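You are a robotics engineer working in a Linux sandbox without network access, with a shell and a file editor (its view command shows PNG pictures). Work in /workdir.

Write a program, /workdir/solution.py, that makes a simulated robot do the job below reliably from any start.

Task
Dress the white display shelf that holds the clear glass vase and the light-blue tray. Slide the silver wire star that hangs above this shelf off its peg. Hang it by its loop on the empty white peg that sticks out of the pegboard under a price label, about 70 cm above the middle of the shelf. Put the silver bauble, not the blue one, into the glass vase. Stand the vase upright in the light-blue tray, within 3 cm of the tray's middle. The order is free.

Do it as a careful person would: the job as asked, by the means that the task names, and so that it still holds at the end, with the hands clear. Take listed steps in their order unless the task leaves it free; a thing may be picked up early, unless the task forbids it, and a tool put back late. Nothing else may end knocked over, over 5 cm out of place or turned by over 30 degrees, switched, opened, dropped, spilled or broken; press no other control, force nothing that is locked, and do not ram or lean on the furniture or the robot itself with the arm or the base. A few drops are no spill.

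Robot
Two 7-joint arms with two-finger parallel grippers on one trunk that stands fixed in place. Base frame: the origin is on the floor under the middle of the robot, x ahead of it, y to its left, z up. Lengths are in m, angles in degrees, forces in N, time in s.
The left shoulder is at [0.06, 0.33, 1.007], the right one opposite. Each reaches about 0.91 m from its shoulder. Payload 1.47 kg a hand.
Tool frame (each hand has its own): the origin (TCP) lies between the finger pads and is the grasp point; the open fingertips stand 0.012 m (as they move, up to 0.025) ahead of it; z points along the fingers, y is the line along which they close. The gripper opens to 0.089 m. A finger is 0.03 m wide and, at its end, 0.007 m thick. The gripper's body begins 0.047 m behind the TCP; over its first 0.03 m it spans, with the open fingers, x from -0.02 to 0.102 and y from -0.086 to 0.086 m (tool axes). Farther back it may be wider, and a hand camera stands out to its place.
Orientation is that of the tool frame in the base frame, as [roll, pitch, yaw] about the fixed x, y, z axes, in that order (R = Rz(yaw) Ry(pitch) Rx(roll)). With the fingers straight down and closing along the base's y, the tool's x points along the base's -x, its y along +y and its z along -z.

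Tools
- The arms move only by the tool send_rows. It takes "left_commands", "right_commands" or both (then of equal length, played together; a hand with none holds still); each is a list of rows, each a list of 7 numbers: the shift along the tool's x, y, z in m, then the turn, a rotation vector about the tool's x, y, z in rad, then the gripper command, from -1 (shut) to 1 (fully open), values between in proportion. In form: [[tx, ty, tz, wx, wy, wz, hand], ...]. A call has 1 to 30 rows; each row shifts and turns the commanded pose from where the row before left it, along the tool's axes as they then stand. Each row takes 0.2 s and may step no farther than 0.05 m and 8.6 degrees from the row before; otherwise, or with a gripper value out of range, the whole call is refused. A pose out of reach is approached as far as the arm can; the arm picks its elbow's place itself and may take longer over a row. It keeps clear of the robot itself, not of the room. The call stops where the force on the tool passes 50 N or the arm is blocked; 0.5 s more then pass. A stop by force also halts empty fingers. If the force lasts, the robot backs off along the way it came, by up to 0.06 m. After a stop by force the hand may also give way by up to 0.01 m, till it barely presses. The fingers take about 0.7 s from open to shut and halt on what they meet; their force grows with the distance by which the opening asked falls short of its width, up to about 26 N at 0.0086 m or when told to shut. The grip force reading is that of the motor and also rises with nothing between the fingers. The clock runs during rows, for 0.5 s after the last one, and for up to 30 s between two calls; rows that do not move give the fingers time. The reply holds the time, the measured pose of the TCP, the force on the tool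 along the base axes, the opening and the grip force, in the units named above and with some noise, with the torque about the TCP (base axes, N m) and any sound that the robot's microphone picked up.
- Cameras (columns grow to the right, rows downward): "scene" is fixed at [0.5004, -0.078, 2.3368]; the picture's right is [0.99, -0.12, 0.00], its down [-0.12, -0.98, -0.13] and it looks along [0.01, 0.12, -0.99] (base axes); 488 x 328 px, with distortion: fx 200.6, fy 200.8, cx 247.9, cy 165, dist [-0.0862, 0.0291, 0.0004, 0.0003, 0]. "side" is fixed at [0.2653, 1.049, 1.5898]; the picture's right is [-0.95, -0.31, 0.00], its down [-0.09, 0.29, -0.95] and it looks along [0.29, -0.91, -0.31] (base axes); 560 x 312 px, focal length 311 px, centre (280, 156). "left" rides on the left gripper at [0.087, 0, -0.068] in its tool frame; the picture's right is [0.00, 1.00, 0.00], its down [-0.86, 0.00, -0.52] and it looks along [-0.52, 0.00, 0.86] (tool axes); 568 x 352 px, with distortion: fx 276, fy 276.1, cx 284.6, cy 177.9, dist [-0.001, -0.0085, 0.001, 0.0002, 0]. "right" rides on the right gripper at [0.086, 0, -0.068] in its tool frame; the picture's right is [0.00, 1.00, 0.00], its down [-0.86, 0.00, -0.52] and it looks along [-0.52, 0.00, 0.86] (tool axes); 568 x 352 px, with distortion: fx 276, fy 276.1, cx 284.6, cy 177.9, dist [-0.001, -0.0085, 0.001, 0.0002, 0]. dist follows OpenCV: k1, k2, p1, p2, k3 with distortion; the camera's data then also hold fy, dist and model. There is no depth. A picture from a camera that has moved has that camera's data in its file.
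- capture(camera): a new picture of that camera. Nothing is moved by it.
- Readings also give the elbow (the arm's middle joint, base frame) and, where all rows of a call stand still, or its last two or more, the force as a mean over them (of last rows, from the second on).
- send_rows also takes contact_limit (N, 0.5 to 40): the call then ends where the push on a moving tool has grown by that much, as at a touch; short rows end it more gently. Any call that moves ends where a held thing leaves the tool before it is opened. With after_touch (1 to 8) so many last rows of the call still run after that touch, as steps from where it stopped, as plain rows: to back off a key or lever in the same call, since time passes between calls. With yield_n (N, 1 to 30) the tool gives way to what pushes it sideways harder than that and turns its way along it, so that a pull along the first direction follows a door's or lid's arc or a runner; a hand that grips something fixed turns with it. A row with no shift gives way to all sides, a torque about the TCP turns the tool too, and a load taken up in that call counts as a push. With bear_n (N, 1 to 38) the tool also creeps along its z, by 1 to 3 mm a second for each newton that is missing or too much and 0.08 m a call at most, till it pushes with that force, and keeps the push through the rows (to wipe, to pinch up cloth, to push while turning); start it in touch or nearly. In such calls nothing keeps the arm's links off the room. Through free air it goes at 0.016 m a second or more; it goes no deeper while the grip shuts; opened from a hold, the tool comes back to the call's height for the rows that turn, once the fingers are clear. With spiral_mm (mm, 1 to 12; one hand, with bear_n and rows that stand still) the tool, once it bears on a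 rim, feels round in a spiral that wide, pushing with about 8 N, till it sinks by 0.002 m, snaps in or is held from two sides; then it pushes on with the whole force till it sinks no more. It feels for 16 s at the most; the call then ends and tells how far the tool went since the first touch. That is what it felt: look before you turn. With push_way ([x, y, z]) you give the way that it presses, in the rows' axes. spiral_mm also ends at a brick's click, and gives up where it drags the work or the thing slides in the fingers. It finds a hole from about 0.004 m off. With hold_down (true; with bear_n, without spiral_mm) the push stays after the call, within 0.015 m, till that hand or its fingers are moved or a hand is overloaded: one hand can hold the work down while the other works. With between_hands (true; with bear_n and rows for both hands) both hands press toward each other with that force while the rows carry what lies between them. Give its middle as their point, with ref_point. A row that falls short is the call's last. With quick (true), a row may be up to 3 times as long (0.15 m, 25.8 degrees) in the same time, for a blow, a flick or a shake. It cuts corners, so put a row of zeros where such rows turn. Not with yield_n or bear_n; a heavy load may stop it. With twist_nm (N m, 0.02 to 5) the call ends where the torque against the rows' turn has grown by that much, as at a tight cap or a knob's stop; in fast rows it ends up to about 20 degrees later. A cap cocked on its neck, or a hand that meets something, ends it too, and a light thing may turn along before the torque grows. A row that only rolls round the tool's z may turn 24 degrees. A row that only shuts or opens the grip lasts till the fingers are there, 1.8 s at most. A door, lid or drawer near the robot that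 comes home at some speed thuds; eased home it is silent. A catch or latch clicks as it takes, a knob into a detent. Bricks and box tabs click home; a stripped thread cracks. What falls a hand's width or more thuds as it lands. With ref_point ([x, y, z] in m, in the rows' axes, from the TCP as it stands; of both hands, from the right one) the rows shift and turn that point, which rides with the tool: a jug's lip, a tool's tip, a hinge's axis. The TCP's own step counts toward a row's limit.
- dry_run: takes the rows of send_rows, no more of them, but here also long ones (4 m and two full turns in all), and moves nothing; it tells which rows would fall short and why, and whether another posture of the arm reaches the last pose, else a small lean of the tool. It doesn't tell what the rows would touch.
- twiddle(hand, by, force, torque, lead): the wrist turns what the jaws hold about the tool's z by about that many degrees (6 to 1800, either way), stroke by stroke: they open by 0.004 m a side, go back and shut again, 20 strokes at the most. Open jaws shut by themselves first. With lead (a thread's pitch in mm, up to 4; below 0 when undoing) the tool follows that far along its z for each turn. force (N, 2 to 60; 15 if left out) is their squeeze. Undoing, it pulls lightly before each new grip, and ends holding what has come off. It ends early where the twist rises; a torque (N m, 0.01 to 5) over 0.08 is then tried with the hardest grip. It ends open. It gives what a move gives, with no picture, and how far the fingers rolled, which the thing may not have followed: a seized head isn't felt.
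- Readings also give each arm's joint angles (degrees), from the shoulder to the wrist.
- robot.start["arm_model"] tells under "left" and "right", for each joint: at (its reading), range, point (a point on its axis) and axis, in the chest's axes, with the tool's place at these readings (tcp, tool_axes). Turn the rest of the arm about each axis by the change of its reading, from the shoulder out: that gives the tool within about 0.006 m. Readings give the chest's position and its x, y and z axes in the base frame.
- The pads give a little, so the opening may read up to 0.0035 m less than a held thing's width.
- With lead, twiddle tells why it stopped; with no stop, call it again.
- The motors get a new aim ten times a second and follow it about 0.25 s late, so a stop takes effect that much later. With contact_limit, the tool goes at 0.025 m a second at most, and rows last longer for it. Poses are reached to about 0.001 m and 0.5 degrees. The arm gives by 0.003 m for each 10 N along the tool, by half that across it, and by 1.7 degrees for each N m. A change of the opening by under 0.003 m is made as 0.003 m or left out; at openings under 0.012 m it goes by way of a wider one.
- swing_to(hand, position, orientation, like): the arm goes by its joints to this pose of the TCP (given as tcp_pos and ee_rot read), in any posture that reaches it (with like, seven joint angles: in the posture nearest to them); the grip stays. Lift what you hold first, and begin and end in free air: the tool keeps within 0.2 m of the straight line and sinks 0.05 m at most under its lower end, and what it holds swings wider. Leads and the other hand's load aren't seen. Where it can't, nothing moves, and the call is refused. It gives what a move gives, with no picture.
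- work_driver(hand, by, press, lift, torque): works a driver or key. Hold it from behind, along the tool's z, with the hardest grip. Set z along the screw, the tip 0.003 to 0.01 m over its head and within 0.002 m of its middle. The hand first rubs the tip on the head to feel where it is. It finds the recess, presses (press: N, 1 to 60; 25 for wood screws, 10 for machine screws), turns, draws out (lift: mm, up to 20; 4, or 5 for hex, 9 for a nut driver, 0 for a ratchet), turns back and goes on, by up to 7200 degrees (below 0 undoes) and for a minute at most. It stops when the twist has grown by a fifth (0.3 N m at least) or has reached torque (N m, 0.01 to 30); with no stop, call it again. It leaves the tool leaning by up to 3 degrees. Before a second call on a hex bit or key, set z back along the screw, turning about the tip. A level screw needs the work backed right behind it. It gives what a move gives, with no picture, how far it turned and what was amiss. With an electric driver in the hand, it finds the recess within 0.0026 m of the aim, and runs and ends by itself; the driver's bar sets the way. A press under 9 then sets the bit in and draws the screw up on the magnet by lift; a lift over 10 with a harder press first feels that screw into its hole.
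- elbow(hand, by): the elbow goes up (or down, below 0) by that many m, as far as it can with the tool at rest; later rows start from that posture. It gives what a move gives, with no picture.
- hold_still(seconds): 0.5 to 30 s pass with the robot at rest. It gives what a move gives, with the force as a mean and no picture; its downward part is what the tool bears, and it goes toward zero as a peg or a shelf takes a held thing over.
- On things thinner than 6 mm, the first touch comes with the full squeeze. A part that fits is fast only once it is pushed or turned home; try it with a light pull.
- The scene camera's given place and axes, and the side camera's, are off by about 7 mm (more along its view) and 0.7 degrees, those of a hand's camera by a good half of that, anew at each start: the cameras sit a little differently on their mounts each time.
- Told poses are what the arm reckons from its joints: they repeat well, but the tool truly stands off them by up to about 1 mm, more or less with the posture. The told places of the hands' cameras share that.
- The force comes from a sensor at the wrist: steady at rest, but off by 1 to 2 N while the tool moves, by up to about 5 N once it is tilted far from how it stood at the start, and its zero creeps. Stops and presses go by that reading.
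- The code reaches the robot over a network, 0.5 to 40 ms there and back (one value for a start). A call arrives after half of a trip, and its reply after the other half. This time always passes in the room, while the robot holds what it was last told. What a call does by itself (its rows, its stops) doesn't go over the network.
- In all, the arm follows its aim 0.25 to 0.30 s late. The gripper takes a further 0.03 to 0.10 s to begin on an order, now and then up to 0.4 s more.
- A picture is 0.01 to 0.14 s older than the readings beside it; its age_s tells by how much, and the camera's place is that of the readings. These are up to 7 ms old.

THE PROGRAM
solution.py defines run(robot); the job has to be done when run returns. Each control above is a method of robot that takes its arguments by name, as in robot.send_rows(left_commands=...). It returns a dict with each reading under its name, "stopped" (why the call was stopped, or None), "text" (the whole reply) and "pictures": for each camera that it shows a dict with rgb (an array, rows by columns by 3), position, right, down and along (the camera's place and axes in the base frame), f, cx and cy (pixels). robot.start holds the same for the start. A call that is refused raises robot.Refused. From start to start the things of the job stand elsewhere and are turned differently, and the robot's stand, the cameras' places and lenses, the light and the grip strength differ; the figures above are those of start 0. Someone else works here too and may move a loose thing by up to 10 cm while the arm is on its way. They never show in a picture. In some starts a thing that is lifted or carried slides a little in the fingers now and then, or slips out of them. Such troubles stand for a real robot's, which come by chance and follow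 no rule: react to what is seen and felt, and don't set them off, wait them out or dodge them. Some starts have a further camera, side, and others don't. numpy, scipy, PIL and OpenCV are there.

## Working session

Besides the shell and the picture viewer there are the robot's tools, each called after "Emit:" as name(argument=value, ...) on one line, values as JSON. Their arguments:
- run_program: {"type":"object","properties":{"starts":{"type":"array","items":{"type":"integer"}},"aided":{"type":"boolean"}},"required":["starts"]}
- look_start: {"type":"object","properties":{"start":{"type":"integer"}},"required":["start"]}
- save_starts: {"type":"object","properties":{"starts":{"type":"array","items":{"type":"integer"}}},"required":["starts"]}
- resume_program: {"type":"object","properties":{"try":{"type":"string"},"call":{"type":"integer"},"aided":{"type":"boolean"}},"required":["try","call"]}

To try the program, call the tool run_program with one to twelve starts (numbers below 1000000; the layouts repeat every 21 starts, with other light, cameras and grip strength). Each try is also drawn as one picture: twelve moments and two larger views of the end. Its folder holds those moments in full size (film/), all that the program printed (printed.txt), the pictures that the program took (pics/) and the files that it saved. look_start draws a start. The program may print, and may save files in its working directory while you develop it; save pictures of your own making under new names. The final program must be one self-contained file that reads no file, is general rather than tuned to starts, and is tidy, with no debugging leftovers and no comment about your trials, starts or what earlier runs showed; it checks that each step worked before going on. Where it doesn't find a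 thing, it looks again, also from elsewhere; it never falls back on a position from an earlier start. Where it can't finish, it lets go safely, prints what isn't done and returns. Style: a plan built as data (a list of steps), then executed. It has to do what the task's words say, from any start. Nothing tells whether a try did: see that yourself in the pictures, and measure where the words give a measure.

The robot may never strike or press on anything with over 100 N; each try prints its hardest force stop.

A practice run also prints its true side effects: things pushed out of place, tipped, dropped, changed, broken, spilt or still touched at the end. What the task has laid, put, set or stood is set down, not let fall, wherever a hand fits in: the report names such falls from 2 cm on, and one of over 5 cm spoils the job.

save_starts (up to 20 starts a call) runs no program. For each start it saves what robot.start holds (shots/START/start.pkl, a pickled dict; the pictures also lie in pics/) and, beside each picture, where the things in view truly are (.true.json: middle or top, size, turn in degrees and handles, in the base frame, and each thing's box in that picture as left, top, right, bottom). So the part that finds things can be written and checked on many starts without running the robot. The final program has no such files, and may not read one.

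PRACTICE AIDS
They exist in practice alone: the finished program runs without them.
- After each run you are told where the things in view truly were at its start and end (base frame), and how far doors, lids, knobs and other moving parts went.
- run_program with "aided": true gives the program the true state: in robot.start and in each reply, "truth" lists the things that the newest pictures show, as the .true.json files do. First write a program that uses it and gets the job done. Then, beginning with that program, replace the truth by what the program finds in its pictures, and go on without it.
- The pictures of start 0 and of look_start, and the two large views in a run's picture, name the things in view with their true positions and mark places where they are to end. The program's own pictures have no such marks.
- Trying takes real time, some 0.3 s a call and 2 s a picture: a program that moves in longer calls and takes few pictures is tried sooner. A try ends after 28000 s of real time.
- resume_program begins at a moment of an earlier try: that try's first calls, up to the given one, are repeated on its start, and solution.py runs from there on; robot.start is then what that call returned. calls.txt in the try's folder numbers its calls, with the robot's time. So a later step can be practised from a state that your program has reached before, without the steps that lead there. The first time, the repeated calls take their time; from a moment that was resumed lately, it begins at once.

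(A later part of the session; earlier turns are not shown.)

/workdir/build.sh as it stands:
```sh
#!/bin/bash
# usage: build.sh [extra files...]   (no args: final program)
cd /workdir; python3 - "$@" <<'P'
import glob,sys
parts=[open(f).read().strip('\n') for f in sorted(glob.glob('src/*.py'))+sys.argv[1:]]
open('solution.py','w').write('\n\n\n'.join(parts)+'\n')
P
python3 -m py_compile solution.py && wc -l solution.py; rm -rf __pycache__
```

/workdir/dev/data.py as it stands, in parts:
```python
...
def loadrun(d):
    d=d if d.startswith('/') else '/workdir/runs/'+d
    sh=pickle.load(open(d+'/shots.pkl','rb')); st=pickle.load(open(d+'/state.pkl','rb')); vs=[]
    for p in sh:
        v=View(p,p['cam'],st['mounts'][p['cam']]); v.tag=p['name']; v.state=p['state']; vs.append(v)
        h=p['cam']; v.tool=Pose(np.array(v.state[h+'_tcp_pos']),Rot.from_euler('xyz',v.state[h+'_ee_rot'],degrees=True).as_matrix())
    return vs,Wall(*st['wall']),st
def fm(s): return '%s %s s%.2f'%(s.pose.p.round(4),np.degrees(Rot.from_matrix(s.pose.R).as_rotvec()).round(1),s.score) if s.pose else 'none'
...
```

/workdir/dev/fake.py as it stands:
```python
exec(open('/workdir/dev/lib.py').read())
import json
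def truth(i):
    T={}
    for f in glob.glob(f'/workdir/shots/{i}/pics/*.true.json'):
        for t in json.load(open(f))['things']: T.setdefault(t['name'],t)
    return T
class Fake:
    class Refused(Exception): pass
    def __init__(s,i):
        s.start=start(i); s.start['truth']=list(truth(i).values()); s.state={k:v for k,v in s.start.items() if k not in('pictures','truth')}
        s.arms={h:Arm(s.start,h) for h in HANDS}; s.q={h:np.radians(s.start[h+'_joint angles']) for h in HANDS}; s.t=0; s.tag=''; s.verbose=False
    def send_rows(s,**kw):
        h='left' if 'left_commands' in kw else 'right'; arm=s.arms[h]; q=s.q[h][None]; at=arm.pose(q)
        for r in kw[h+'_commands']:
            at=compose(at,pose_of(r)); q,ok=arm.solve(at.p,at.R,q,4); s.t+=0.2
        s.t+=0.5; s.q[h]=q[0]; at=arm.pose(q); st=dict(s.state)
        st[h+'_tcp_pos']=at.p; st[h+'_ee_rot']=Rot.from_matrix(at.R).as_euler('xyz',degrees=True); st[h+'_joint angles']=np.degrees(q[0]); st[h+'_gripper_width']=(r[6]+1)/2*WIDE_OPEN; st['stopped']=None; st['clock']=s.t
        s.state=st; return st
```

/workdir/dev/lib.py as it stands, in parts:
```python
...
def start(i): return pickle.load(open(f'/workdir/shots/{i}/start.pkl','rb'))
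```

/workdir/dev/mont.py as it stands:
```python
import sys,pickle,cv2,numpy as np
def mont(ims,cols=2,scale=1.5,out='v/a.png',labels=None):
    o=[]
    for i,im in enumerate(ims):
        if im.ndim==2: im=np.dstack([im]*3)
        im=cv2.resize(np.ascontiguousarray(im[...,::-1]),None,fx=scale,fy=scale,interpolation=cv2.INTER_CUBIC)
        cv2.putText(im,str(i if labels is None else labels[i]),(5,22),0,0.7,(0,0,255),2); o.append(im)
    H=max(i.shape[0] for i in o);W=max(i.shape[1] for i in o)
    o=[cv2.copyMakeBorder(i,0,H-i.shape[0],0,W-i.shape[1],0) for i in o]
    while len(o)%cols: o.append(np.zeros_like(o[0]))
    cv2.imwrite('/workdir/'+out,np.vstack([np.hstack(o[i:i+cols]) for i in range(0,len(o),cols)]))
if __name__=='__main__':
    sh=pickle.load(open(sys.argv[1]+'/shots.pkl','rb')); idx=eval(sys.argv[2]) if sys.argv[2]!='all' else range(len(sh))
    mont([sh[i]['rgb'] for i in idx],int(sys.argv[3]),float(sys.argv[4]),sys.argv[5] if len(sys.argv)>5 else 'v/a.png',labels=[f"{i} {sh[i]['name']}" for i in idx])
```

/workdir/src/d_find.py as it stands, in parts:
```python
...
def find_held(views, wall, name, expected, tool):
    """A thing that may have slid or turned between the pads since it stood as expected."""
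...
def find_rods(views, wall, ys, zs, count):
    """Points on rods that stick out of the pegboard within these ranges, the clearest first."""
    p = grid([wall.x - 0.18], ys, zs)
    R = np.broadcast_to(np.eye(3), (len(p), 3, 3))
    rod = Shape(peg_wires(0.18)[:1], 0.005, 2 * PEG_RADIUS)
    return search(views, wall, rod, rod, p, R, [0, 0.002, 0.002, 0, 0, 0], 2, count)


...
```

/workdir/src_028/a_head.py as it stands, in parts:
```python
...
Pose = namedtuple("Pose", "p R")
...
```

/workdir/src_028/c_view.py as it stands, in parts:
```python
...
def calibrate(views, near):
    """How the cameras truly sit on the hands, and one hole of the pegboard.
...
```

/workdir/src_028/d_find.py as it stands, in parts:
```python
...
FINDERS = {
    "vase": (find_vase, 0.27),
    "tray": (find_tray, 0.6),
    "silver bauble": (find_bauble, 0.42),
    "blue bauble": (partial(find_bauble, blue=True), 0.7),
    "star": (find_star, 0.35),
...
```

```bash
cd /workdir; cat src/h_job.py; cat dev/wrap.py
```

```text
# ---------------------------------------------------------------- the steps of the job

# What a hand holds, how, where it came from, and the upward force on that hand while it was empty.
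Hold = namedtuple("Hold", "hand name grasp home empty")
OPENINGS = {"vase": RIM_OPENING, "star": WIRE_OPENING, "silver bauble": BAUBLE_OPENING}
LEAST_WIDTHS = {"vase": 0.001, "star": 0.001, "silver bauble": 0.045}
WEIGHTS = {"vase": VASE_WEIGHT, "star": STAR_WEIGHT}


class Job:
    """The steps. Each one checks its own result and raises Trouble if that isn't right."""

    def __init__(self, robot):
        self.rig = Rig(robot)
        self.shop = Shop(self.rig)
        self.things = self.shop.things
        self.hold = None

    # Taking and carrying.

    def clear_hands(self):
        for hand in HANDS:
            self.shop.rest(hand)
            if self.rig.asked[hand] < WIDE_OPEN:
                self.rig.grip(hand, WIDE_OPEN)

    def reach(self, name, hands, opening, routes, touching):
        """Bring a hand in front of a thing, following the thing if it was moved meanwhile."""
        rig = self.rig
        for _ in range(4):
            choice = rig.choose_among(hands, routes(), touching=touching, opening=opening)
            if not choice:
                for hand in hands:
                    self.shop.rest(hand)
                choice = rig.choose_among(hands, routes(), touching=touching, opening=opening)
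            if not choice:
                raise Trouble(f"no hand can get at the {name}")
            hand = choice.hand
            if opening is not None:
                rig.grip(hand, opening)
            rig.travel(choice)
            self.shop.spot(name, [other(hand)], [rig.picture(hand)])
            self.shop.rest(other(hand))
            poses = rig.go_on(hand, routes(), touching)
            if poses:
                return hand, poses
        raise Trouble(f"the {name} isn't where the hand comes for it")

    def seize(self, name, hands, routes, touching):
        """Move in and shut the fingers on a thing."""
        rig = self.rig
        hand, (before, grasp, *_) = self.reach(name, hands, OPENINGS[name], routes, touching)
        rig.glide(hand, before)
        empty = rig.force(hand)[2]
        if rig.glide(hand, grasp, pace=0.005, touch=4):
            rig.glide(hand, before, pace=0.01)
            raise Trouble(f"the fingers met something on their way to the {name}")
        rig.grip(hand, 0.0)
        home = self.things[name]
        self.hold = Hold(hand, name, compose(inverse(home), grasp), home, empty)
        self.check_hold()

    def holding(self):
        return bool(self.hold) and self.rig.width(self.hold.hand) > LEAST_WIDTHS[self.hold.name]

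    def check_hold(self):
        if not self.holding():
            raise Trouble(f"the {self.hold.name} isn't between the fingers")

    def hangs(self):
        """Whether the held thing's weight is on the hand."""
        hand, name, _, _, empty = self.hold
        weight = empty - self.rig.force(hand)[2]
        self.check_hold()
        return weight > WEIGHTS[name] / 2

    def believe(self, pose):
        """Take the held thing to be at this pose now."""
        self.hold = self.hold._replace(grasp=compose(inverse(pose), self.rig.pose(self.hold.hand)))

    def carried(self):
        """Where the held thing is now."""
        hand, name, grasp, *_ = self.hold
        self.shop.note(name, compose(self.rig.pose(hand), inverse(grasp)))
        return self.things[name]

    def carry(self, *poses, **options):
        """Move the held thing through these poses of its own."""
        hand, _, grasp, *_ = self.hold
        touched = self.rig.glide(hand, *[compose(pose, grasp) for pose in poses], **options)
        self.carried()
        self.check_hold()
        return touched

    def pick_path(self, paths, touching):
        """The best of the held thing's paths that the arm can follow from where it is.

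        These are followed by touch, so they may graze the generous bounds of the room's model.
        """
        hand, name, grasp, *_ = self.hold
        routes = [Route(cost, poses[1:]) for cost, poses in carrying([Grasp(0, grasp)], paths)]
        tools = self.rig.go_on(hand, routes, touching, margin=-0.005)
        if not tools:
            raise Trouble(f"there is no free way for the {name}")
        return [compose(tool, inverse(grasp)) for tool in tools[:-1]]

    def regard(self, helped=False):
        """See how the held thing sits in the fingers now, and give that hand's view.

        The other hand looks too, if it is asked to or if one view isn't enough.
        """
        rig, (hand, name, *_) = self.rig, self.hold
        tool, expected, own = rig.pose(hand), self.carried(), rig.picture(hand)
        side = np.sign(rig.arms[other(hand)].shoulder[1])
        offsets = FROM_ABOVE if name == "vase" else [(-0.24, 0.27 * side, z) for z in (0.08, 0.2, -0.05)]
        more = self.shop.looks(*[([other(hand)], expected.p + 0.09 * UP, offset, UP) for offset in offsets])
        best = Sighting(expected, 0.25)
        for views in view_sets([own, *itertools.islice(more, int(helped))], more):
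            best = max(best, find_held(views, self.shop.wall, name, expected, tool), key=clearness)
            if best.score > 0.37:
                break
        self.believe(best.pose)
        self.carried()
        self.shop.rest(other(hand))
        return own

    def release(self):
        """Open the fingers and draw them back."""
        rig, (hand, name, *_) = self.rig, self.hold
        rig.grip(hand, max(OPENINGS[name], rig.width(hand) + 0.015))
        self.hold, rig.load[hand] = None, NO_LOAD
        rig.glide(hand, backed(rig.pose(hand), STANDOFF), pace=0.005, touch=5)

    # The bauble.

    def mouth(self):
        return self.things["vase"].p + VASE_HEIGHT * UP

    def take_bauble(self):
        rig, name = self.rig, "silver bauble"
        releases = release_routes(self.mouth(), 0.006 * UP, None)
        hands = [hand for hand in HANDS if rig.choose(hand, releases, ["vase"], BAUBLE_OPENING)]
        self.seize(name, hands, lambda: bauble_routes(self.things[name].p), [name])
        hand, _, grasp, home, _ = self.hold
        if abs(rig.width(hand) - 2 * BAUBLE_RADIUS) > 0.004:
            self.release()
            raise Trouble("the bauble isn't well between the fingers")
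        self.carry(shifted(home, 0.04 * UP), pace=0.01)
        rig.load[hand] = np.array([[*inverse(grasp).p, BAUBLE_RADIUS + 0.002]])
        self.shop.forget(name)

    def let_bauble_into_vase(self):
        hand, held = self.hold.hand, inverse(self.hold.grasp)
        _, (above, lowest, _) = self.reach(
            "vase", [hand], None, lambda: release_routes(self.mouth(), held.p, held.R[:, 2]), ["vase"])
        if self.rig.glide(hand, above, lowest, pace=0.005, touch=4):
            self.rig.glide(hand, above, pace=0.01)
            raise Trouble("the hand met the vase")
        self.check_hold()
        self.release()

    def put_bauble_back(self):
        hand, _, grasp, home, _ = self.hold
        tool = compose(home, grasp)
        self.shop.rest(hand)
        choice = self.rig.choose(hand, [Route(0.0, [shifted(tool, 0.04 * UP)])])
        if not choice:
            raise Trouble("there is no free way back for the bauble")
        self.rig.travel(choice)
        self.put_down()

    def look_into_vase(self):
        target = self.things["vase"].p + 0.12 * UP
        views = list(self.shop.looks((HANDS, target, (-0.01, 0.0, 0.36)), (HANDS, target, (-0.09, 0.0, 0.34))))
        self.shop.spot("vase", HANDS, views)
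        return views

    def check_bauble(self):
        loose = self.things.get("silver bauble")
        if loose and level_distance(loose, self.things["vase"]) > BAUBLE_RADIUS:
            raise Trouble("the bauble lies on the shelf")
        views = self.look_into_vase()
        vase, tray = self.things["vase"], self.things.get("tray")
        if not shows_bauble(views, vase, on_blue=tray and level_distance(vase, tray) < 0.05):
            raise Trouble("no bauble shows in the vase")
        self.shop.forget("silver bauble")

    # The vase.

    def tray_floor(self):
        return self.things["tray"].p + TRAY_FLOOR * UP

    def take_vase(self):
        def routes():
            paths = vase_paths(self.rig.room, self.things["vase"], self.tray_floor())
            return carrying(vase_grasps(), paths)

        self.seize("vase", HANDS, routes, ["vase"])
        self.carry(shifted(self.hold.home, 0.015 * UP), pace=0.005)

    def vase_over_rim(self):
        inset = TRAY_SIZE / 2 - np.abs(place(inverse(self.things["tray"]), self.carried().p))
        return abs(inset[:2].min()) < VASE_OUTSIDE[0, 0] + 0.006

    def secure_vase(self):
        """Make sure that the vase hangs on the hand by enough of its wall, for it may have slid.

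        Where it can stand free, it is taken anew. On the tray's rim it mustn't be let go.
        """
        for _ in range(5):
            hangs = self.hangs()
            if not hangs:
                self.rig.grip(self.hold.hand, 0.0)
                p, R = self.carried()
                self.believe(Pose(np.r_[p[:2], self.shop.wall.shelf + TRAY_SIZE[2] / 2], R))
            self.regard()
            deep, over_rim = self.hold.grasp.p[2] < VASE_HEIGHT - 0.006, self.vase_over_rim()
            if hangs and (deep or over_rim):
                return
            if over_rim:
                self.carry(shifted(self.carried(), 0.015 * UP), pace=0.005)
            else:
                self.put_down()
                self.take_vase()
        raise Trouble("the vase doesn't stay in the fingers")

    def carry_vase(self, goal):
        """Bring the vase, upright, to just above a place. It is looked to after each jolt."""
        for _ in range(8):
            self.shop.rest(other(self.hold.hand))
            path = self.pick_path(vase_paths(self.rig.room, self.carried(), goal), ["vase"])
            if not self.carry(*path[1:-1], pace=0.01, touch=4):
                return
            self.secure_vase()
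        raise Trouble("the vase keeps being jolted on its way")

    def carry_vase_to_tray(self):
        for _ in range(4):
            self.carry_vase(self.tray_floor())
            tray = self.shop.spot("tray", [other(self.hold.hand)], [self.regard()])
            vase = self.carried()
            if level_distance(vase, tray) < 0.006 and vase.R[2, 2] > np.cos(3.5 * DEG):
                return
        raise Trouble("the vase doesn't come to rest over the tray's middle")

    def set_vase_down(self):
        vase, floor = self.carried(), self.tray_floor()[2]
        if not self.carry(Pose(np.r_[vase.p[:2], floor - 0.015], vase.R), pace=0.002, touch=5):
            raise Trouble("the vase has met no floor")
        if self.carried().p[2] > floor + 0.008:
            raise Trouble("the vase has met something above the tray's floor")
        self.release()

    def put_vase_back(self):
        self.carry_vase(self.hold.home.p)
        self.put_down()

    def check_vase(self):
        tray = self.shop.spot("tray", HANDS, self.look_into_vase())
        if level_distance(self.things["vase"], tray) > 0.02:
            raise Trouble("the vase doesn't stand in the tray's middle")

    # The star.

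    def entries(self, peg):
        return star_entries(self.rig.room, self.shop.wall, self.things[peg])

    def peg_at(self, star):
        """The peg that is nearest to the star's loop."""
        loop = place(star, STAR_EYE)
        return min((self.things[name] for name in STAR_AND_PEGS[1:]), key=lambda peg: abs(peg.p - loop)[1])

    def take_star(self):
        def routes():
            star = self.things["star"]
            lifted, free = star_exits(star, self.peg_at(star))
            paths = [Route(cost, [star, lifted, *poses])
                     for cost, poses in star_crossings(free, self.entries("new peg"))]
            return carrying(star_grasps(), paths)

        self.seize("star", HANDS, routes, STAR_AND_PEGS)
        self.carry(shifted(self.hold.home, 0.012 * UP), pace=0.004)
        if not self.hangs():
            self.carry(self.hold.home, pace=0.003, touch=4)
            self.release()
            raise Trouble("the star hasn't come up with the hand")

    def ease_star(self, *poses):
        """Move the star gently through poses. At a touch, back off a little and give False."""
        start = self.carried()
        if not self.carry(*poses, pace=0.01, touch=3):
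            return True
        star = self.carried()
        back = start.p - star.p
        self.carry(shifted(star, back * 0.008 / max(np.linalg.norm(back), 0.008)))
        return False

    def slide_star_off(self):
        """Free the star from the peg that it is on or at, if any."""
        touched = False
        for _ in range(4):
            self.regard(helped=touched)
            star = self.carried()
            peg, eye = self.peg_at(star), place(star, STAR_EYE)
            if abs(eye - peg.p)[1] > 0.05 or eye[0] < peg.p[0] + PEG_TIP[0] - 0.015:
                return
            touched = not self.ease_star(*star_exits(star, peg))
        raise Trouble("the star keeps catching on the peg")

    def bring_star_before(self, peg):
        """Take the star to the front of a peg. Gives the poses that thread it on from there."""
        path = self.pick_path(star_crossings(self.carried(), self.entries(peg)), STAR_AND_PEGS)
        if not self.ease_star(*path[1:4]):
            self.ease_star(shifted(self.carried(), -0.02 * AHEAD))
            raise Trouble("the star has met something on its way")
        return path[4:]

    def hang_star(self, peg="new peg"):
        rig, hand = self.rig, self.hold.hand
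        self.bring_star_before(peg)
        self.regard(helped=True)
        *way, seat = self.bring_star_before(peg)
        if not self.ease_star(*way):
            raise Trouble("the star's loop has met the peg")
        free = rig.force(hand)
        for height in np.arange(0.008, -0.012, -0.001):
            self.carry(shifted(seat, height * UP))
            if rig.force(hand)[2] - free[2] > 0.4 * STAR_WEIGHT:
                return self.release()
        raise Trouble("the peg doesn't take the star's weight")

    def put_star_back(self):
        self.slide_star_off()
        self.hang_star("old peg")

    def check_star(self):
        off = place(self.shop.spot("star"), STAR_APEX) - self.things["new peg"].p
        if off[0] < 0 or np.linalg.norm(off[1:]) > 0.012:
            raise Trouble("the star doesn't hang on the empty peg")

    # After trouble.

    def put_down(self):
        """Lower what the hand holds until it rests on something, and let go of it."""
        p, R = self.carried()
        self.carry(Pose(np.r_[p[:2], self.shop.wall.shelf - 0.02], R), pace=0.003, touch=4)
        self.release()

    def let_go_if_lost(self):
        """Take back a hand that has lost its thing."""
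        if self.hold and not self.holding():
            self.release()


# ---- development wrapper (not part of the final program)
import pickle as _pickle, time as _time, traceback as _tb
SPY = None
def _say(*a): print(*a, file=SPY.log, flush=True)
def _fmt(p): return '%s %s' % (np.round(p.p, 4).tolist(), np.degrees(Rot.from_matrix(p.R).as_rotvec()).round(1).tolist()) if p is not None else None
def _sv(h, q):
    tcp, _, points, axes = Arm(SPY.start, h).forward(q); return np.linalg.svd(jacobian(tcp, points, axes), compute_uv=False)[0, -1]
_travel = Rig.travel
def _tr(self, choice):
    h = choice.hand; arm = self.arms[h]; q = self.posture(h)[None]; at = self.pose(h); low = 1
    for pose in choice.way:
        n = steps_between(at, pose, 0.03, 8 * DEG); tw = Rot.from_matrix(at.R.T @ pose.R).as_rotvec()
        for k in range(1, n + 1):
            q, _ = arm.solve(at.p + (pose.p - at.p) * k / n, at.R @ Rot.from_rotvec(tw * k / n).as_matrix(), q, 3); low = min(low, _sv(h, q))
        at = pose
    try: _travel(self, choice)
    finally: _say('      predicted', np.degrees(q[0]).round().astype(int).tolist(), 'sv%.3f low%.3f real%.3f' % (_sv(h, q), low, _sv(h, self.posture(h))), 'elbow %.0f mm' % (1000 * np.linalg.norm(arm.forward(q)[2][0, 3] - arm.forward(self.posture(h))[2][0, 3])))
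Rig.travel = _tr
class _Spy:
    def __init__(s, robot):
        s._r = robot; s.start = robot.start; s.Refused = robot.Refused; s.shots = []; s.calls = []; s.tag = 'start'
        s.last = {k: v for k, v in robot.start.items() if k not in ('pictures', 'truth', 'arm_model')}; s.n = 0
        s.log = open('log.txt', 'w'); s.finds = []
    def keep(s, c, p, truth):
        p = dict(p); p.update(cam=c, name=s.tag, truth=truth, state=s.last, call=s.n); s.shots.append(p)
    def __getattr__(s, name):
        def call(**kw):
            try: rep = getattr(s._r, name)(**kw)
            except s.Refused as e:
                print('   REFUSED', name, str(e)[:150], file=s.log, flush=True); s.n += 1; raise
            s.n += 1
            if 'left_tcp_pos' in rep: s.last = {k: v for k, v in rep.items() if k not in ('pictures', 'truth')}
            if name == 'capture':
                s.keep(kw['camera'], rep['pictures'][kw['camera']], rep.get('truth'))
                print(s.n, 'shot', len(s.shots) - 1, kw['camera'], s.tag, file=s.log, flush=True)
            else:
                h = kw.get('hand') or ('left' if 'left_commands' in kw else 'right' if 'right_commands' in kw else None); l = s.last
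                extra = '%d rows lim %s' % (len(kw[h + '_commands']), kw.get('contact_limit')) if name == 'send_rows' else ''
                heard = [x for x in rep['text'].split('\n') if 'heard' in x]
                if h: print(s.n, 't', l['clock'], h, extra, l[h + '_tcp_pos'], 'q', [round(a) for a in l[h + '_joint angles']], 'F', l[h + '_force'], 'w', l[h + '_gripper_width'], 'g', l[h + '_grasp_force'], 'sv%.3f' % _sv(h, np.radians(l[h + '_joint angles'])), rep['stopped'] or '', *heard, file=s.log, flush=True)
                else: print(s.n, 't', l['clock'], name, l.get('left_mean force'), l.get('right_mean force'), *heard, file=s.log, flush=True)
            return rep
        return call
def _wrap_method(cls, name):
    f = getattr(cls, name)
    def g(self, *a, **k):
        old = SPY.tag; SPY.tag = name; _say('==', name, *[x for x in a if isinstance(x, str)])
        try: return f(self, *a, **k)
        except Trouble as e: _say('   !!', name, e); raise
        finally: SPY.tag = old
    g.__name__ = name; setattr(cls, name, g)
def _wrap_finder(label, f):
    def g(views, *a, **k):
        t = _time.time(); r = f(views, *a, **k); ids = [v.shot for v in views]
        _say('   find', label, ids, _fmt(r.pose), 's%.2f' % r.score, '%.1fs' % (_time.time() - t))
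        SPY.finds.append((label, ids, None if r.pose is None else tuple(r.pose), float(r.score))); return r
    return g
for _n in list(vars(Job)):
    if _n not in ('__init__', 'carried', 'carry', 'mouth', 'tray_floor', 'entries', 'holding', 'check_hold', 'believe', 'hangs', 'peg_at', 'pick_path', 'vase_over_rim') and callable(getattr(Job, _n)) and not _n.startswith('_'): _wrap_method(Job, _n)
for _n in ('find_wall', 'find_star_and_pegs', 'measure_peg', 'scan_shelf', 'spot'): _wrap_method(Shop, _n)
for _k, (_f, _e) in list(FINDERS.items()): FINDERS[_k] = (_wrap_finder(_k, _f), _e)
find_held = _wrap_finder('held', find_held)
_sb = shows_bauble
def _score(views, vase, on_blue):
    aside = np.arange(-0.021, 0.022, 0.0015); places = vase.p + grid(aside, aside, [VASE_INSIDE[0, 1] + BAUBLE_RADIUS])
    return outline_scores(views, bauble_outline, partial(any_edge, -0.04 if on_blue else 0.02), 0.003, places, None).max()
def shows_bauble(views, vase, on_blue):
    _say('   within', [v.shot for v in views], bool(on_blue), '%.2f' % _score(views, vase, on_blue)); return _sb(views, vase, on_blue)
_fh = find_held
def find_held(views, wall, name, expected, tool):
    r = _fh(views, wall, name, expected, tool); at = STAR_EYE * (name == 'star')
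    _say('      slip', name, ((place(r.pose, at) - place(expected, at)) * 1000).round(1).tolist(), np.degrees(Rot.from_matrix(r.pose.R @ expected.R.T).as_rotvec()).round(1).tolist(), 's%.2f' % r.score); return r
_picture = Rig.picture
def _pic(self, hand):
    v = _picture(self, hand); v.shot = len(SPY.shots) - 1; SPY.rig = self; return v
Rig.picture = _pic
_among = Rig.choose_among
def _am(self, hands, routes, **k):
    t = _time.time(); c = _among(self, hands, routes, **k); _say('   choose', hands, len(routes), c and (c.hand, round(c.cost, 1)), '%.1fs' % (_time.time() - t)); return c
Rig.choose_among = _am
_init = Shop.__init__
def _in(self, *a): _init(self, *a); SPY.shop = self
Shop.__init__ = _in
_inner = run
def run(robot):
    global SPY
    SPY = _Spy(robot); t0 = _time.time(); c0 = _time.process_time()
    try: _inner(SPY)
    except Exception: _tb.print_exc()
    finally:
        _pickle.dump(SPY.shots, open('shots.pkl', 'wb'))
        _pickle.dump(dict(finds=SPY.finds, mounts=SPY.rig.mounts, wall=tuple(SPY.shop.wall or ()), things={k: tuple(v) for k, v in SPY.shop.things.items()}), open('state.pkl', 'wb'))
        print('calls', SPY.n, 'shots', len(SPY.shots), 'clock', SPY.last.get('clock'), 'real %.0f cpu %.0f' % (_time.time() - t0, _time.process_time() - c0))
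```

```bash
cd /workdir; cp -r src src_031; ./build.sh dev/wrap.py
```

```text
1972 solution.py
```

Emit:
run_program(starts=[87,88,89,90,91,92,93,94,102,105,106,107])

```text
start 87: the program ran to its end; ended at 352 s after 134 calls; force stops 0; side effects: none; picture: runs/031_start87/film.png
truly, at the start (base frame, m): wire star middle [0.596, 0.384, 1.275], turned -90.0 degrees; picture peg top [0.69, -0.011, 1.458], turned -90.0 degrees; round bauble middle [0.682, 0.332, 0.797], turned 168.0 degrees; vase top [0.554, -0.375, 0.772], turned 71.0 degrees; faceted glass vase middle [0.554, -0.375, 0.904], turned 71.0 degrees; weighing tray floor top [0.547, -0.097, 0.762], turned -176.0 degrees
truly, at the end (base frame, m): wire star middle [0.637, -0.012, 1.245], turned -89.0 degrees; picture peg top [0.69, -0.011, 1.458], turned -90.0 degrees; round bauble middle [0.554, -0.106, 0.799], turned -98.0 degrees; vase top [0.549, -0.095, 0.774], turned 72.0 degrees; faceted glass vase middle [0.549, -0.095, 0.906], turned 72.0 degrees; weighing tray floor top [0.547, -0.097, 0.762], turned -177.0 degrees; small glitter penguin middle [0.624, -0.663, 1.138], turned -60.0 degrees; small glitter penguin middle [0.691, -0.814, 1.138], turned -80.0 degrees
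calls 134 shots 33 clock 351.7 real 645 cpu 82

start 88: the program ran to its end; ended at 358 s after 128 calls; force stops 0; side effects: none; picture: runs/031_start88/film.png
truly, at the start (base frame, m): wire star middle [0.496, 0.534, 1.275], turned -90.0 degrees; picture peg top [0.59, 0.139, 1.458], turned -90.0 degrees; round bauble middle [0.622, 0.054, 0.797], turned 144.0 degrees; vase top [0.558, -0.318, 0.772], turned 177.0 degrees; faceted glass vase middle [0.558, -0.318, 0.904], turned 177.0 degrees; weighing tray floor top [0.486, 0.087, 0.762], turned 91.0 degrees; small glitter penguin middle [0.524, -0.513, 1.138], turned -60.0 degrees; small glitter penguin middle [0.591, -0.664, 1.138], turned -80.0 degrees
truly, at the end (base frame, m): wire star middle [0.58, 0.139, 1.245], turned -90.0 degrees; picture peg top [0.59, 0.139, 1.458], turned -90.0 degrees; round bauble middle [0.468, 0.088, 0.808], turned 45.0 degrees; faceted glass vase middle [0.489, 0.085, 0.906], turned 177.0 degrees; small glitter penguin middle [0.524, -0.513, 1.138], turned -60.0 degrees; small glitter penguin middle [0.591, -0.664, 1.138], turned -80.0 degrees; small glitter penguin middle [0.539, -0.84, 1.138], turned -87.0 degrees
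calls 128 shots 33 clock 358.1 real 666 cpu 83

start 89: the program ran to its end; ended at 352 s after 130 calls; force stops 0; side effects: none; picture: runs/031_start89/film.png
truly, at the start (base frame, m): wire star middle [0.596, 0.484, 1.275], turned -90.0 degrees; picture peg top [0.69, 0.089, 1.458], turned -90.0 degrees; round bauble middle [0.73, -0.132, 0.797], turned 44.0 degrees; vase top [0.63, -0.321, 0.772], turned -42.0 degrees; faceted glass vase middle [0.63, -0.321, 0.904], turned -42.0 degrees; weighing tray floor top [0.586, 0.034, 0.762], turned -35.0 degrees; small glitter penguin middle [0.624, -0.563, 1.138], turned -60.0 degrees
truly, at the end (base frame, m): wire star middle [0.659, 0.088, 1.245], turned -91.0 degrees; picture peg top [0.69, 0.089, 1.458], turned -90.0 degrees; round bauble middle [0.569, 0.05, 0.808], turned 45.0 degrees; vase top [0.587, 0.034, 0.774], turned -42.0 degrees; faceted glass vase middle [0.587, 0.034, 0.906], turned -42.0 degrees; weighing tray floor top [0.586, 0.034, 0.762], turned -35.0 degrees; small glitter penguin middle [0.624, -0.563, 1.138], turned -60.0 degrees; small glitter penguin middle [0.691, -0.714, 1.138], turned -80.0 degrees
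calls 130 shots 32 clock 351.8 real 643 cpu 78

start 90: the program ran to its end; ended at 337 s after 131 calls; force stops 0; side effects: none; picture: runs/031_start90/film.png
truly, at the start (base frame, m): wire star middle [0.546, 0.434, 1.275], turned -90.0 degrees; picture peg top [0.64, 0.039, 1.458], turned -90.0 degrees; round bauble middle [0.703, -0.096, 0.797], turned -4.0 degrees; vase top [0.499, -0.36, 0.772], turned 63.0 degrees; faceted glass vase middle [0.499, -0.36, 0.904], turned 63.0 degrees; weighing tray floor top [0.531, -0.08, 0.762], turned -30.0 degrees; small glitter penguin middle [0.574, -0.613, 1.138], turned -60.0 degrees
truly, at the end (base frame, m): wire star middle [0.627, 0.04, 1.245], turned -88.0 degrees; picture peg top [0.64, 0.039, 1.458], turned -90.0 degrees; round bauble middle [0.516, -0.08, 0.81], turned -101.0 degrees; vase top [0.535, -0.08, 0.774], turned 65.0 degrees; faceted glass vase middle [0.534, -0.08, 0.906], turned 65.0 degrees; weighing tray floor top [0.531, -0.08, 0.762], turned -30.0 degrees; small glitter penguin middle [0.574, -0.613, 1.138], turned -60.0 degrees; small glitter penguin middle [0.641, -0.764, 1.138], turned -80.0 degrees
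calls 131 shots 31 clock 337.2 real 623 cpu 75

start 91: the program ran to its end; ended at 304 s after 110 calls; force stops 0; side effects: none; picture: runs/031_start91/film.png
truly, at the start (base frame, m): wire star middle [0.546, 0.434, 1.275], turned -90.0 degrees; picture peg top [0.64, 0.039, 1.458], turned -90.0 degrees; round bauble middle [0.61, 0.271, 0.797], turned 80.0 degrees; vase top [0.554, -0.289, 0.772], turned -102.0 degrees; faceted glass vase middle [0.554, -0.289, 0.904], turned -102.0 degrees; weighing tray floor top [0.503, 0.068, 0.762], turned 173.0 degrees; small glitter penguin middle [0.574, -0.613, 1.138], turned -60.0 degrees
truly, at the end (base frame, m): wire star middle [0.606, 0.039, 1.245], turned -90.0 degrees; picture peg top [0.64, 0.039, 1.458], turned -90.0 degrees; round bauble middle [0.484, 0.071, 0.81], turned 44.0 degrees; vase top [0.504, 0.069, 0.774], turned -102.0 degrees; faceted glass vase middle [0.504, 0.069, 0.906], turned -102.0 degrees; weighing tray floor top [0.503, 0.068, 0.762], turned 173.0 degrees; small glitter penguin middle [0.574, -0.613, 1.138], turned -60.0 degrees; small glitter penguin middle [0.641, -0.764, 1.138], turned -80.0 degrees
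calls 110 shots 31 clock 304.1 real 586 cpu 78

start 92: the program ran to its end; ended at 345 s after 135 calls; force stops 0; side effects: none; picture: runs/031_start92/film.png
truly, at the start (base frame, m): wire star middle [0.496, 0.434, 1.275], turned -90.0 degrees; picture peg top [0.59, 0.039, 1.458], turned -90.0 degrees; round bauble middle [0.625, -0.092, 0.797], turned 63.0 degrees; vase top [0.487, -0.388, 0.772], turned -177.0 degrees; faceted glass vase middle [0.487, -0.388, 0.904], turned -177.0 degrees; weighing tray floor top [0.469, -0.212, 0.762], turned -90.0 degrees; small glitter penguin middle [0.524, -0.613, 1.138], turned -60.0 degrees
truly, at the end (base frame, m): wire star middle [0.518, 0.038, 1.245], turned -91.0 degrees; picture peg top [0.59, 0.039, 1.458], turned -90.0 degrees; round bauble middle [0.458, -0.189, 0.809], turned 40.0 degrees; vase top [0.469, -0.21, 0.774], turned -177.0 degrees; faceted glass vase middle [0.469, -0.21, 0.906], turned -177.0 degrees; weighing tray floor top [0.469, -0.212, 0.762], turned -90.0 degrees; small glitter penguin middle [0.524, -0.613, 1.138], turned -60.0 degrees; small glitter penguin middle [0.591, -0.764, 1.138], turned -80.0 degrees
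calls 135 shots 32 clock 345.0 real 632 cpu 80

start 93: the program ran to its end; ended at 333 s after 128 calls; force stops 0; side effects: none; picture: runs/031_start93/film.png
truly, at the start (base frame, m): wire star middle [0.546, 0.384, 1.275], turned -90.0 degrees; picture peg top [0.64, -0.011, 1.458], turned -90.0 degrees; round bauble middle [0.541, 0.05, 0.797], turned 19.0 degrees; vase top [0.554, -0.375, 0.772], turned -179.0 degrees; faceted glass vase middle [0.554, -0.375, 0.904], turned -179.0 degrees; weighing tray floor top [0.5, -0.147, 0.762], turned 173.0 degrees; small glitter penguin middle [0.574, -0.663, 1.138], turned -60.0 degrees
truly, at the end (base frame, m): wire star middle [0.587, -0.011, 1.245], turned -90.0 degrees; picture peg top [0.64, -0.011, 1.458], turned -90.0 degrees; round bauble middle [0.483, -0.143, 0.806], turned -106.0 degrees; vase top [0.501, -0.147, 0.774], turned -180.0 degrees; faceted glass vase middle [0.501, -0.147, 0.906], turned -180.0 degrees; weighing tray floor top [0.5, -0.147, 0.762], turned 173.0 degrees; small glitter penguin middle [0.574, -0.663, 1.138], turned -60.0 degrees
calls 128 shots 32 clock 333.0 real 631 cpu 81

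start 94: the program ran to its end; ended at 315 s after 123 calls; force stops 0; side effects: none; picture: runs/031_start94/film.png
truly, at the start (base frame, m): wire star middle [0.496, 0.334, 1.275], turned -90.0 degrees; picture peg top [0.59, -0.061, 1.458], turned -90.0 degrees; round bauble middle [0.56, -0.113, 0.797], turned 85.0 degrees; vase top [0.462, -0.501, 0.772], turned -68.0 degrees; faceted glass vase middle [0.462, -0.501, 0.904], turned -68.0 degrees; weighing tray floor top [0.605, -0.295, 0.762], turned 2.0 degrees; small glitter penguin middle [0.524, -0.713, 1.138], turned -60.0 degrees
truly, at the end (base frame, m): wire star middle [0.518, -0.061, 1.245], turned -90.0 degrees; picture peg top [0.59, -0.061, 1.458], turned -90.0 degrees; round bauble middle [0.623, -0.299, 0.81], turned 49.0 degrees; vase top [0.602, -0.296, 0.774], turned -67.0 degrees; faceted glass vase middle [0.602, -0.296, 0.906], turned -67.0 degrees; weighing tray floor top [0.605, -0.295, 0.762], turned 2.0 degrees; small glitter penguin middle [0.524, -0.713, 1.138], turned -60.0 degrees
calls 123 shots 31 clock 314.6 real 599 cpu 77

start 102: the program ran to its end; ended at 347 s after 126 calls; force stops 0; side effects: none; picture: runs/031_start102/film.png
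truly, at the start (base frame, m): wire star middle [0.546, 0.434, 1.275], turned -90.0 degrees; picture peg top [0.64, 0.039, 1.458], turned -90.0 degrees; round bauble middle [0.618, 0.357, 0.797], turned -148.0 degrees; vase top [0.669, -0.243, 0.772], turned 28.0 degrees; faceted glass vase middle [0.669, -0.243, 0.904], turned 28.0 degrees; weighing tray floor top [0.521, 0.041, 0.762], turned -179.0 degrees; small glitter penguin middle [0.574, -0.613, 1.138], turned -60.0 degrees
truly, at the end (base frame, m): wire star middle [0.608, 0.04, 1.245], turned -90.0 degrees; picture peg top [0.64, 0.039, 1.458], turned -90.0 degrees; round bauble middle [0.499, 0.048, 0.808], turned 45.0 degrees; vase top [0.519, 0.042, 0.774], turned 28.0 degrees; faceted glass vase middle [0.519, 0.042, 0.906], turned 28.0 degrees; weighing tray floor top [0.521, 0.041, 0.762], turned -179.0 degrees; small glitter penguin middle [0.574, -0.613, 1.138], turned -60.0 degrees
calls 126 shots 33 clock 347.4 real 640 cpu 82

start 105: the program ran to its end; ended at 321 s after 122 calls; force stops 0; side effects: none; picture: runs/031_start105/film.png
truly, at the start (base frame, m): wire star middle [0.596, 0.384, 1.275], turned -90.0 degrees; picture peg top [0.69, -0.011, 1.458], turned -90.0 degrees; round bauble middle [0.59, 0.142, 0.797], turned 109.0 degrees; vase top [0.557, -0.455, 0.772], turned 169.0 degrees; faceted glass vase middle [0.557, -0.455, 0.904], turned 169.0 degrees; weighing tray floor top [0.599, -0.022, 0.762], turned 7.0 degrees
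truly, at the end (base frame, m): wire star middle [0.679, -0.012, 1.245], turned -89.0 degrees; picture peg top [0.69, -0.011, 1.458], turned -90.0 degrees; round bauble middle [0.591, -0.033, 0.811], turned 63.0 degrees; vase top [0.602, -0.019, 0.774], turned 168.0 degrees; faceted glass vase middle [0.602, -0.019, 0.906], turned 168.0 degrees; weighing tray floor top [0.599, -0.022, 0.762], turned 7.0 degrees; small glitter penguin middle [0.624, -0.663, 1.138], turned -60.0 degrees; small glitter penguin middle [0.691, -0.814, 1.138], turned -80.0 degrees
calls 122 shots 31 clock 321.3 real 601 cpu 78

start 106: the program ran to its end; ended at 306 s after 124 calls; force stops 0; side effects: none; picture: runs/031_start106/film.png
truly, at the start (base frame, m): wire star middle [0.596, 0.334, 1.275], turned -90.0 degrees; picture peg top [0.69, -0.061, 1.458], turned -90.0 degrees; round bauble middle [0.669, -0.094, 0.797], turned 9.0 degrees; vase top [0.601, -0.467, 0.772], turned -91.0 degrees; faceted glass vase middle [0.601, -0.467, 0.904], turned -91.0 degrees; weighing tray floor top [0.684, -0.247, 0.762], turned -162.0 degrees
truly, at the end (base frame, m): wire star middle [0.619, -0.062, 1.245], turned -90.0 degrees; picture peg top [0.69, -0.061, 1.458], turned -90.0 degrees; round bauble middle [0.693, -0.235, 0.81], turned -23.0 degrees; vase top [0.685, -0.251, 0.774], turned -90.0 degrees; faceted glass vase middle [0.685, -0.251, 0.906], turned -90.0 degrees; weighing tray floor top [0.684, -0.247, 0.762], turned -162.0 degrees; small glitter penguin middle [0.624, -0.713, 1.138], turned -60.0 degrees
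calls 124 shots 31 clock 306.2 real 560 cpu 76

start 107: the program did not end by itself; ended at 77 s after 30 calls; force stops 0; side effects: none; picture: runs/031_start107/film.png
truly, at the start (base frame, m): wire star middle [0.596, 0.484, 1.275], turned -90.0 degrees; picture peg top [0.69, 0.089, 1.458], turned -90.0 degrees; round bauble middle [0.751, 0.205, 0.797], turned -16.0 degrees; vase top [0.705, -0.325, 0.772], turned 46.0 degrees; faceted glass vase middle [0.705, -0.325, 0.904], turned 46.0 degrees; weighing tray floor top [0.654, -0.109, 0.762], turned 92.0 degrees; small glitter penguin middle [0.624, -0.563, 1.138], turned -60.0 degrees
truly, at the end (base frame, m): wire star middle [0.596, 0.484, 1.275], turned -90.0 degrees; picture peg top [0.69, 0.089, 1.458], turned -90.0 degrees; round bauble middle [0.751, 0.205, 0.797], turned -16.0 degrees; vase top [0.705, -0.325, 0.772], turned 46.0 degrees; faceted glass vase middle [0.705, -0.325, 0.904], turned 46.0 degrees; weighing tray floor top [0.654, -0.109, 0.762], turned 92.0 degrees; small glitter penguin middle [0.624, -0.563, 1.138], turned -60.0 degrees; round bauble middle [0.649, 0.3, 0.797], turned -90.0 degrees; small glitter penguin middle [0.691, -0.714, 1.138], turned -80.0 degrees
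```

```bash
cd /workdir; ls -la runs/031_start107; cat runs/031_start107/printed.txt; tail -30 runs/031_start107/log.txt | cut -c1-260; tail -5 runs/031_start107/calls.txt | cut -c1-300
```

```text
total 1720
drwxr-xr-x   4 agent agent    4096 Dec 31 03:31 .
drwxr-xr-x 157 agent agent    4096 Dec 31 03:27 ..
-rw-r--r--   1 agent agent     555 Jan  1  1970 calls.txt
drwxr-xr-x   2 agent agent    4096 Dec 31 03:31 film
-rw-r--r--   1 agent agent 1641337 Jan  1  1970 film.png
-rw-r--r--   1 agent agent    4721 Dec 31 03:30 log.txt
drwxr-xr-x   2 agent agent    4096 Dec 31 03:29 pics
-rw-r--r--   1 agent agent       0 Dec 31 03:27 printed.txt
-rw-r--r--   1 agent agent   89985 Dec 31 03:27 solution.py
18 shot 9 right measure_peg
   find new peg [8, 9] [0.5815, 0.0884, 1.4574] [0.0, 0.0, 0.0] s1.30 1.5s
== measure_peg old peg
   choose ['left'] 200 ('left', np.float64(2.1)) 3.3s
19 t 51.9 left 26 rows lim None [0.4242, 0.6627, 1.464] q [76, -83, -41, 84, -18, 54, -7] F [0.2, 0.1, -0.4] w 0.0887 g 0.1 sv0.092 
      predicted [76, -83, -41, 84, -20, 54, -7] sv0.092 low0.080 real0.092 elbow 3 mm
20 shot 10 left measure_peg
   choose ['left'] 200 ('left', np.float64(1.8)) 4.3s
21 t 58.5 left 24 rows lim None [0.3849, 0.4151, 1.3979] q [34, -74, -27, 140, -96, 24, -70] F [0.1, 0.0, -0.3] w 0.0887 g 0.0 sv0.067 
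      predicted [34, -74, -26, 140, -96, 24, -70] sv0.067 low0.067 real0.067 elbow 2 mm
22 shot 11 left measure_peg
   find old peg [10, 11] [0.4919, 0.4862, 1.4851] [0.0, -0.0, 0.0] s1.18 1.1s
== scan_shelf
   choose ['left'] 200 ('left', np.float64(3.6)) 5.7s
23 t 64.5 left 17 rows lim None [0.4272, 0.469, 0.954] q [32, -98, -90, 157, -62, 39, -44] F [-0.4, -0.4, -0.3] w 0.0887 g 0.0 sv0.107 
      predicted [32, -97, -89, 156, -62, 39, -45] sv0.107 low0.067 real0.107 elbow 3 mm
24 shot 12 left scan_shelf
   choose ['right'] 200 ('right', np.float64(2.3)) 2.5s
25 t 71.5 right 27 rows lim None [0.5134, 0.118, 1.1868] q [32, 18, 29, 71, -40, 75, 63] F [-1.2, -0.4, -0.6] w 0.0887 g 0.1 sv0.072 
      predicted [31, 18, 31, 71, -41, 76, 63] sv0.071 low0.050 real0.072 elbow 2 mm
26 shot 13 right scan_shelf
   choose ['right'] 200 ('right', np.float64(0.4)) 3.7s
27 t 74.2 right 7 rows lim None [0.5113, -0.1123, 1.1739] q [12, -19, 17, 116, -15, 51, 36] F [-1.1, -1.1, -0.6] w 0.0887 g 0.0 sv0.117 
      predicted [14, -19, 16, 115, -16, 52, 36] sv0.118 low0.076 real0.117 elbow 3 mm
28 shot 14 right scan_shelf
   choose ['right'] 200 ('right', np.float64(0.5)) 2.4s
29 t 76.9 right 6 rows lim None [0.5112, -0.3092, 1.1731] q [11, -31, -5, 127, -8, 47, 9] F [-1.4, -0.1, -0.3] w 0.0887 g 0.1 sv0.130 
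      predicted [11, -31, -6, 127, -8, 47, 9] sv0.130 low0.120 real0.130 elbow 1 mm
30 shot 15 right scan_shelf
   find vase [12, 13, 14, 15] [0.7043, -0.3244, 0.761] [0.0, 0.0, 45.2] s0.42 8.7s
26 71.5 s capture
27 74.2 s send_rows
28 74.3 s capture
29 76.9 s send_rows
30 76.9 s capture
```

```bash
cd /workdir; grep -h "Trouble\|Not done\|Traceback" runs/031_*/printed.txt; grep -c '!!' runs/031_*/log.txt; free -g; nproc; df -h /workdir /tmp | cat
```

```text
runs/031_start102/log.txt:0
runs/031_start105/log.txt:0
runs/031_start106/log.txt:0
runs/031_start107/log.txt:0
runs/031_start87/log.txt:0
runs/031_start88/log.txt:0
runs/031_start89/log.txt:0
runs/031_start90/log.txt:0
runs/031_start91/log.txt:0
runs/031_start92/log.txt:0
runs/031_start93/log.txt:0
runs/031_start94/log.txt:0
               total        used        free      shared  buff/cache   available
Mem:               3           0           3           0           0           3
Swap:              0           0           0
2
Filesystem      Size  Used Avail Use% Mounted on
/dev/vda        252G  6.6G   75G   9% /
/dev/vda        252G  6.6G   75G   9% /
```

```bash
cd /workdir; cat dev/lib.py; cat > dev/mem.py <<'E'
exec(open('/workdir/dev/data.py').read())
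import tracemalloc, resource
vs,wall,st=loadrun('031_start87')
th={k:Pose(*v) for k,v in st['things'].items()}
print('rss after load', resource.getrusage(0).ru_maxrss/1024, len(vs))
print([(f[0],f[1]) for f in st['finds']])
def m(label,f):
    tracemalloc.start(); t=time.time(); r=f(); p=tracemalloc.get_traced_memory()[1]/1e6; tracemalloc.stop()
    print(label,'peak %.0f MB'%p,'%.1fs'%(time.time()-t), fm(r) if isinstance(r,Sighting) else '',flush=True)
seen=set()
for label,ids,pose,score in st['finds']:
    if label in seen or label=='held': continue
    seen.add(label); V=[vs[i] for i in ids]
    near=Pose(*pose) if 'peg' in label else None
    m(label,lambda:FINDERS[label][0](V,wall,near))
m('calib',lambda:calibrate(vs[:8],wall.x))
m('rods',lambda:find_rods(vs[2:8],wall,np.arange(-0.6,0.8,0.004),wall.shelf+0.7+np.arange(-0.05,0.05,0.004),8))
for label,ids,pose,score in st['finds']:
    if label=='held':
        V=[vs[i] for i in ids]; name='star' if pose[0][2]>1 else 'vase'
        m('held '+name,lambda:find_held(V,wall,name,Pose(*pose),V[0].tool))
print('rss', resource.getrusage(0).ru_maxrss/1024)
E
python3 dev/mem.py
```

```text
import sys,glob,pickle,time,os
sys.path.insert(0,'/workdir/dev')
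for _f in sorted(glob.glob('/workdir/src/*.py')): exec(compile(open(_f).read(),_f,'exec'))
from mont import mont
np.set_printoptions(precision=4,suppress=True,linewidth=200)
def start(i): return pickle.load(open(f'/workdir/shots/{i}/start.pkl','rb'))
rss after load 253.99609375 33
[('star', [2, 3, 4, 5, 6, 7]), ('new peg', [8, 9]), ('old peg', [10, 11]), ('vase', [12, 13, 14, 15]), ('tray', [12, 13, 14, 15]), ('silver bauble', [12, 13, 14, 15]), ('blue bauble', [12, 13, 14, 15]), ('silver bauble', [16]), ('vase', [17]), ('vase', [17, 18]), ('vase', [19, 20]), ('vase', [21]), ('held', [22]), ('held', [23]), ('held', [24]), ('tray', [24]), ('vase', [25, 26]), ('tray', [25, 26]), ('star', [27]), ('held', [28]), ('held', [29]), ('held', [30, 31]), ('star', [32])]
star peak 54 MB 3.1s [0.5974 0.3841 1.2245] [-0.1 -0.1 -0.1] s0.59
new peg peak 43 MB 0.4s [ 0.5789 -0.0113  1.4562] [-0.  0. -0.] s1.29
old peg peak 43 MB 0.4s [0.4875 0.3835 1.4851] [-0.  0. -0.] s1.21
vase peak 65 MB 2.6s [ 0.5552 -0.3747  0.761 ] [-0.  -0.  10.8] s0.50
tray peak 706 MB 3.5s [ 0.5479 -0.0971  0.761 ] [0.  0.  3.5] s0.87
silver bauble peak 104 MB 1.1s [0.6822 0.3313 0.791 ] [ 0.  0. -0.] s0.58
blue bauble peak 104 MB 1.1s [0.5804 0.3228 0.791 ] [0. 0. 0.] s0.99
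calib peak 3 MB 0.3s 
rods peak 30 MB 0.4s 
held vase peak 87 MB 1.0s [ 0.5507 -0.378   0.7546] [ 0.9  1.2 69.4] s0.46
held vase peak 87 MB 1.0s [ 0.5492 -0.1935  0.7902] [-0.3  0.5 71.9] s0.68
held vase peak 87 MB 0.9s [ 0.5495 -0.0961  0.7909] [-0.  -0.2 71.9] s0.63
held star peak 145 MB 1.7s [0.5975 0.3839 1.2346] [-0.4  0.   0.3] s0.51
held star peak 145 MB 1.7s [0.4442 0.3838 1.2544] [-0.3  0.1  0.2] s0.49
held star peak 148 MB 3.2s [ 0.5169 -0.0407  1.2285] [-7.   0.1 -0.2] s0.40
rss 996.76953125
```

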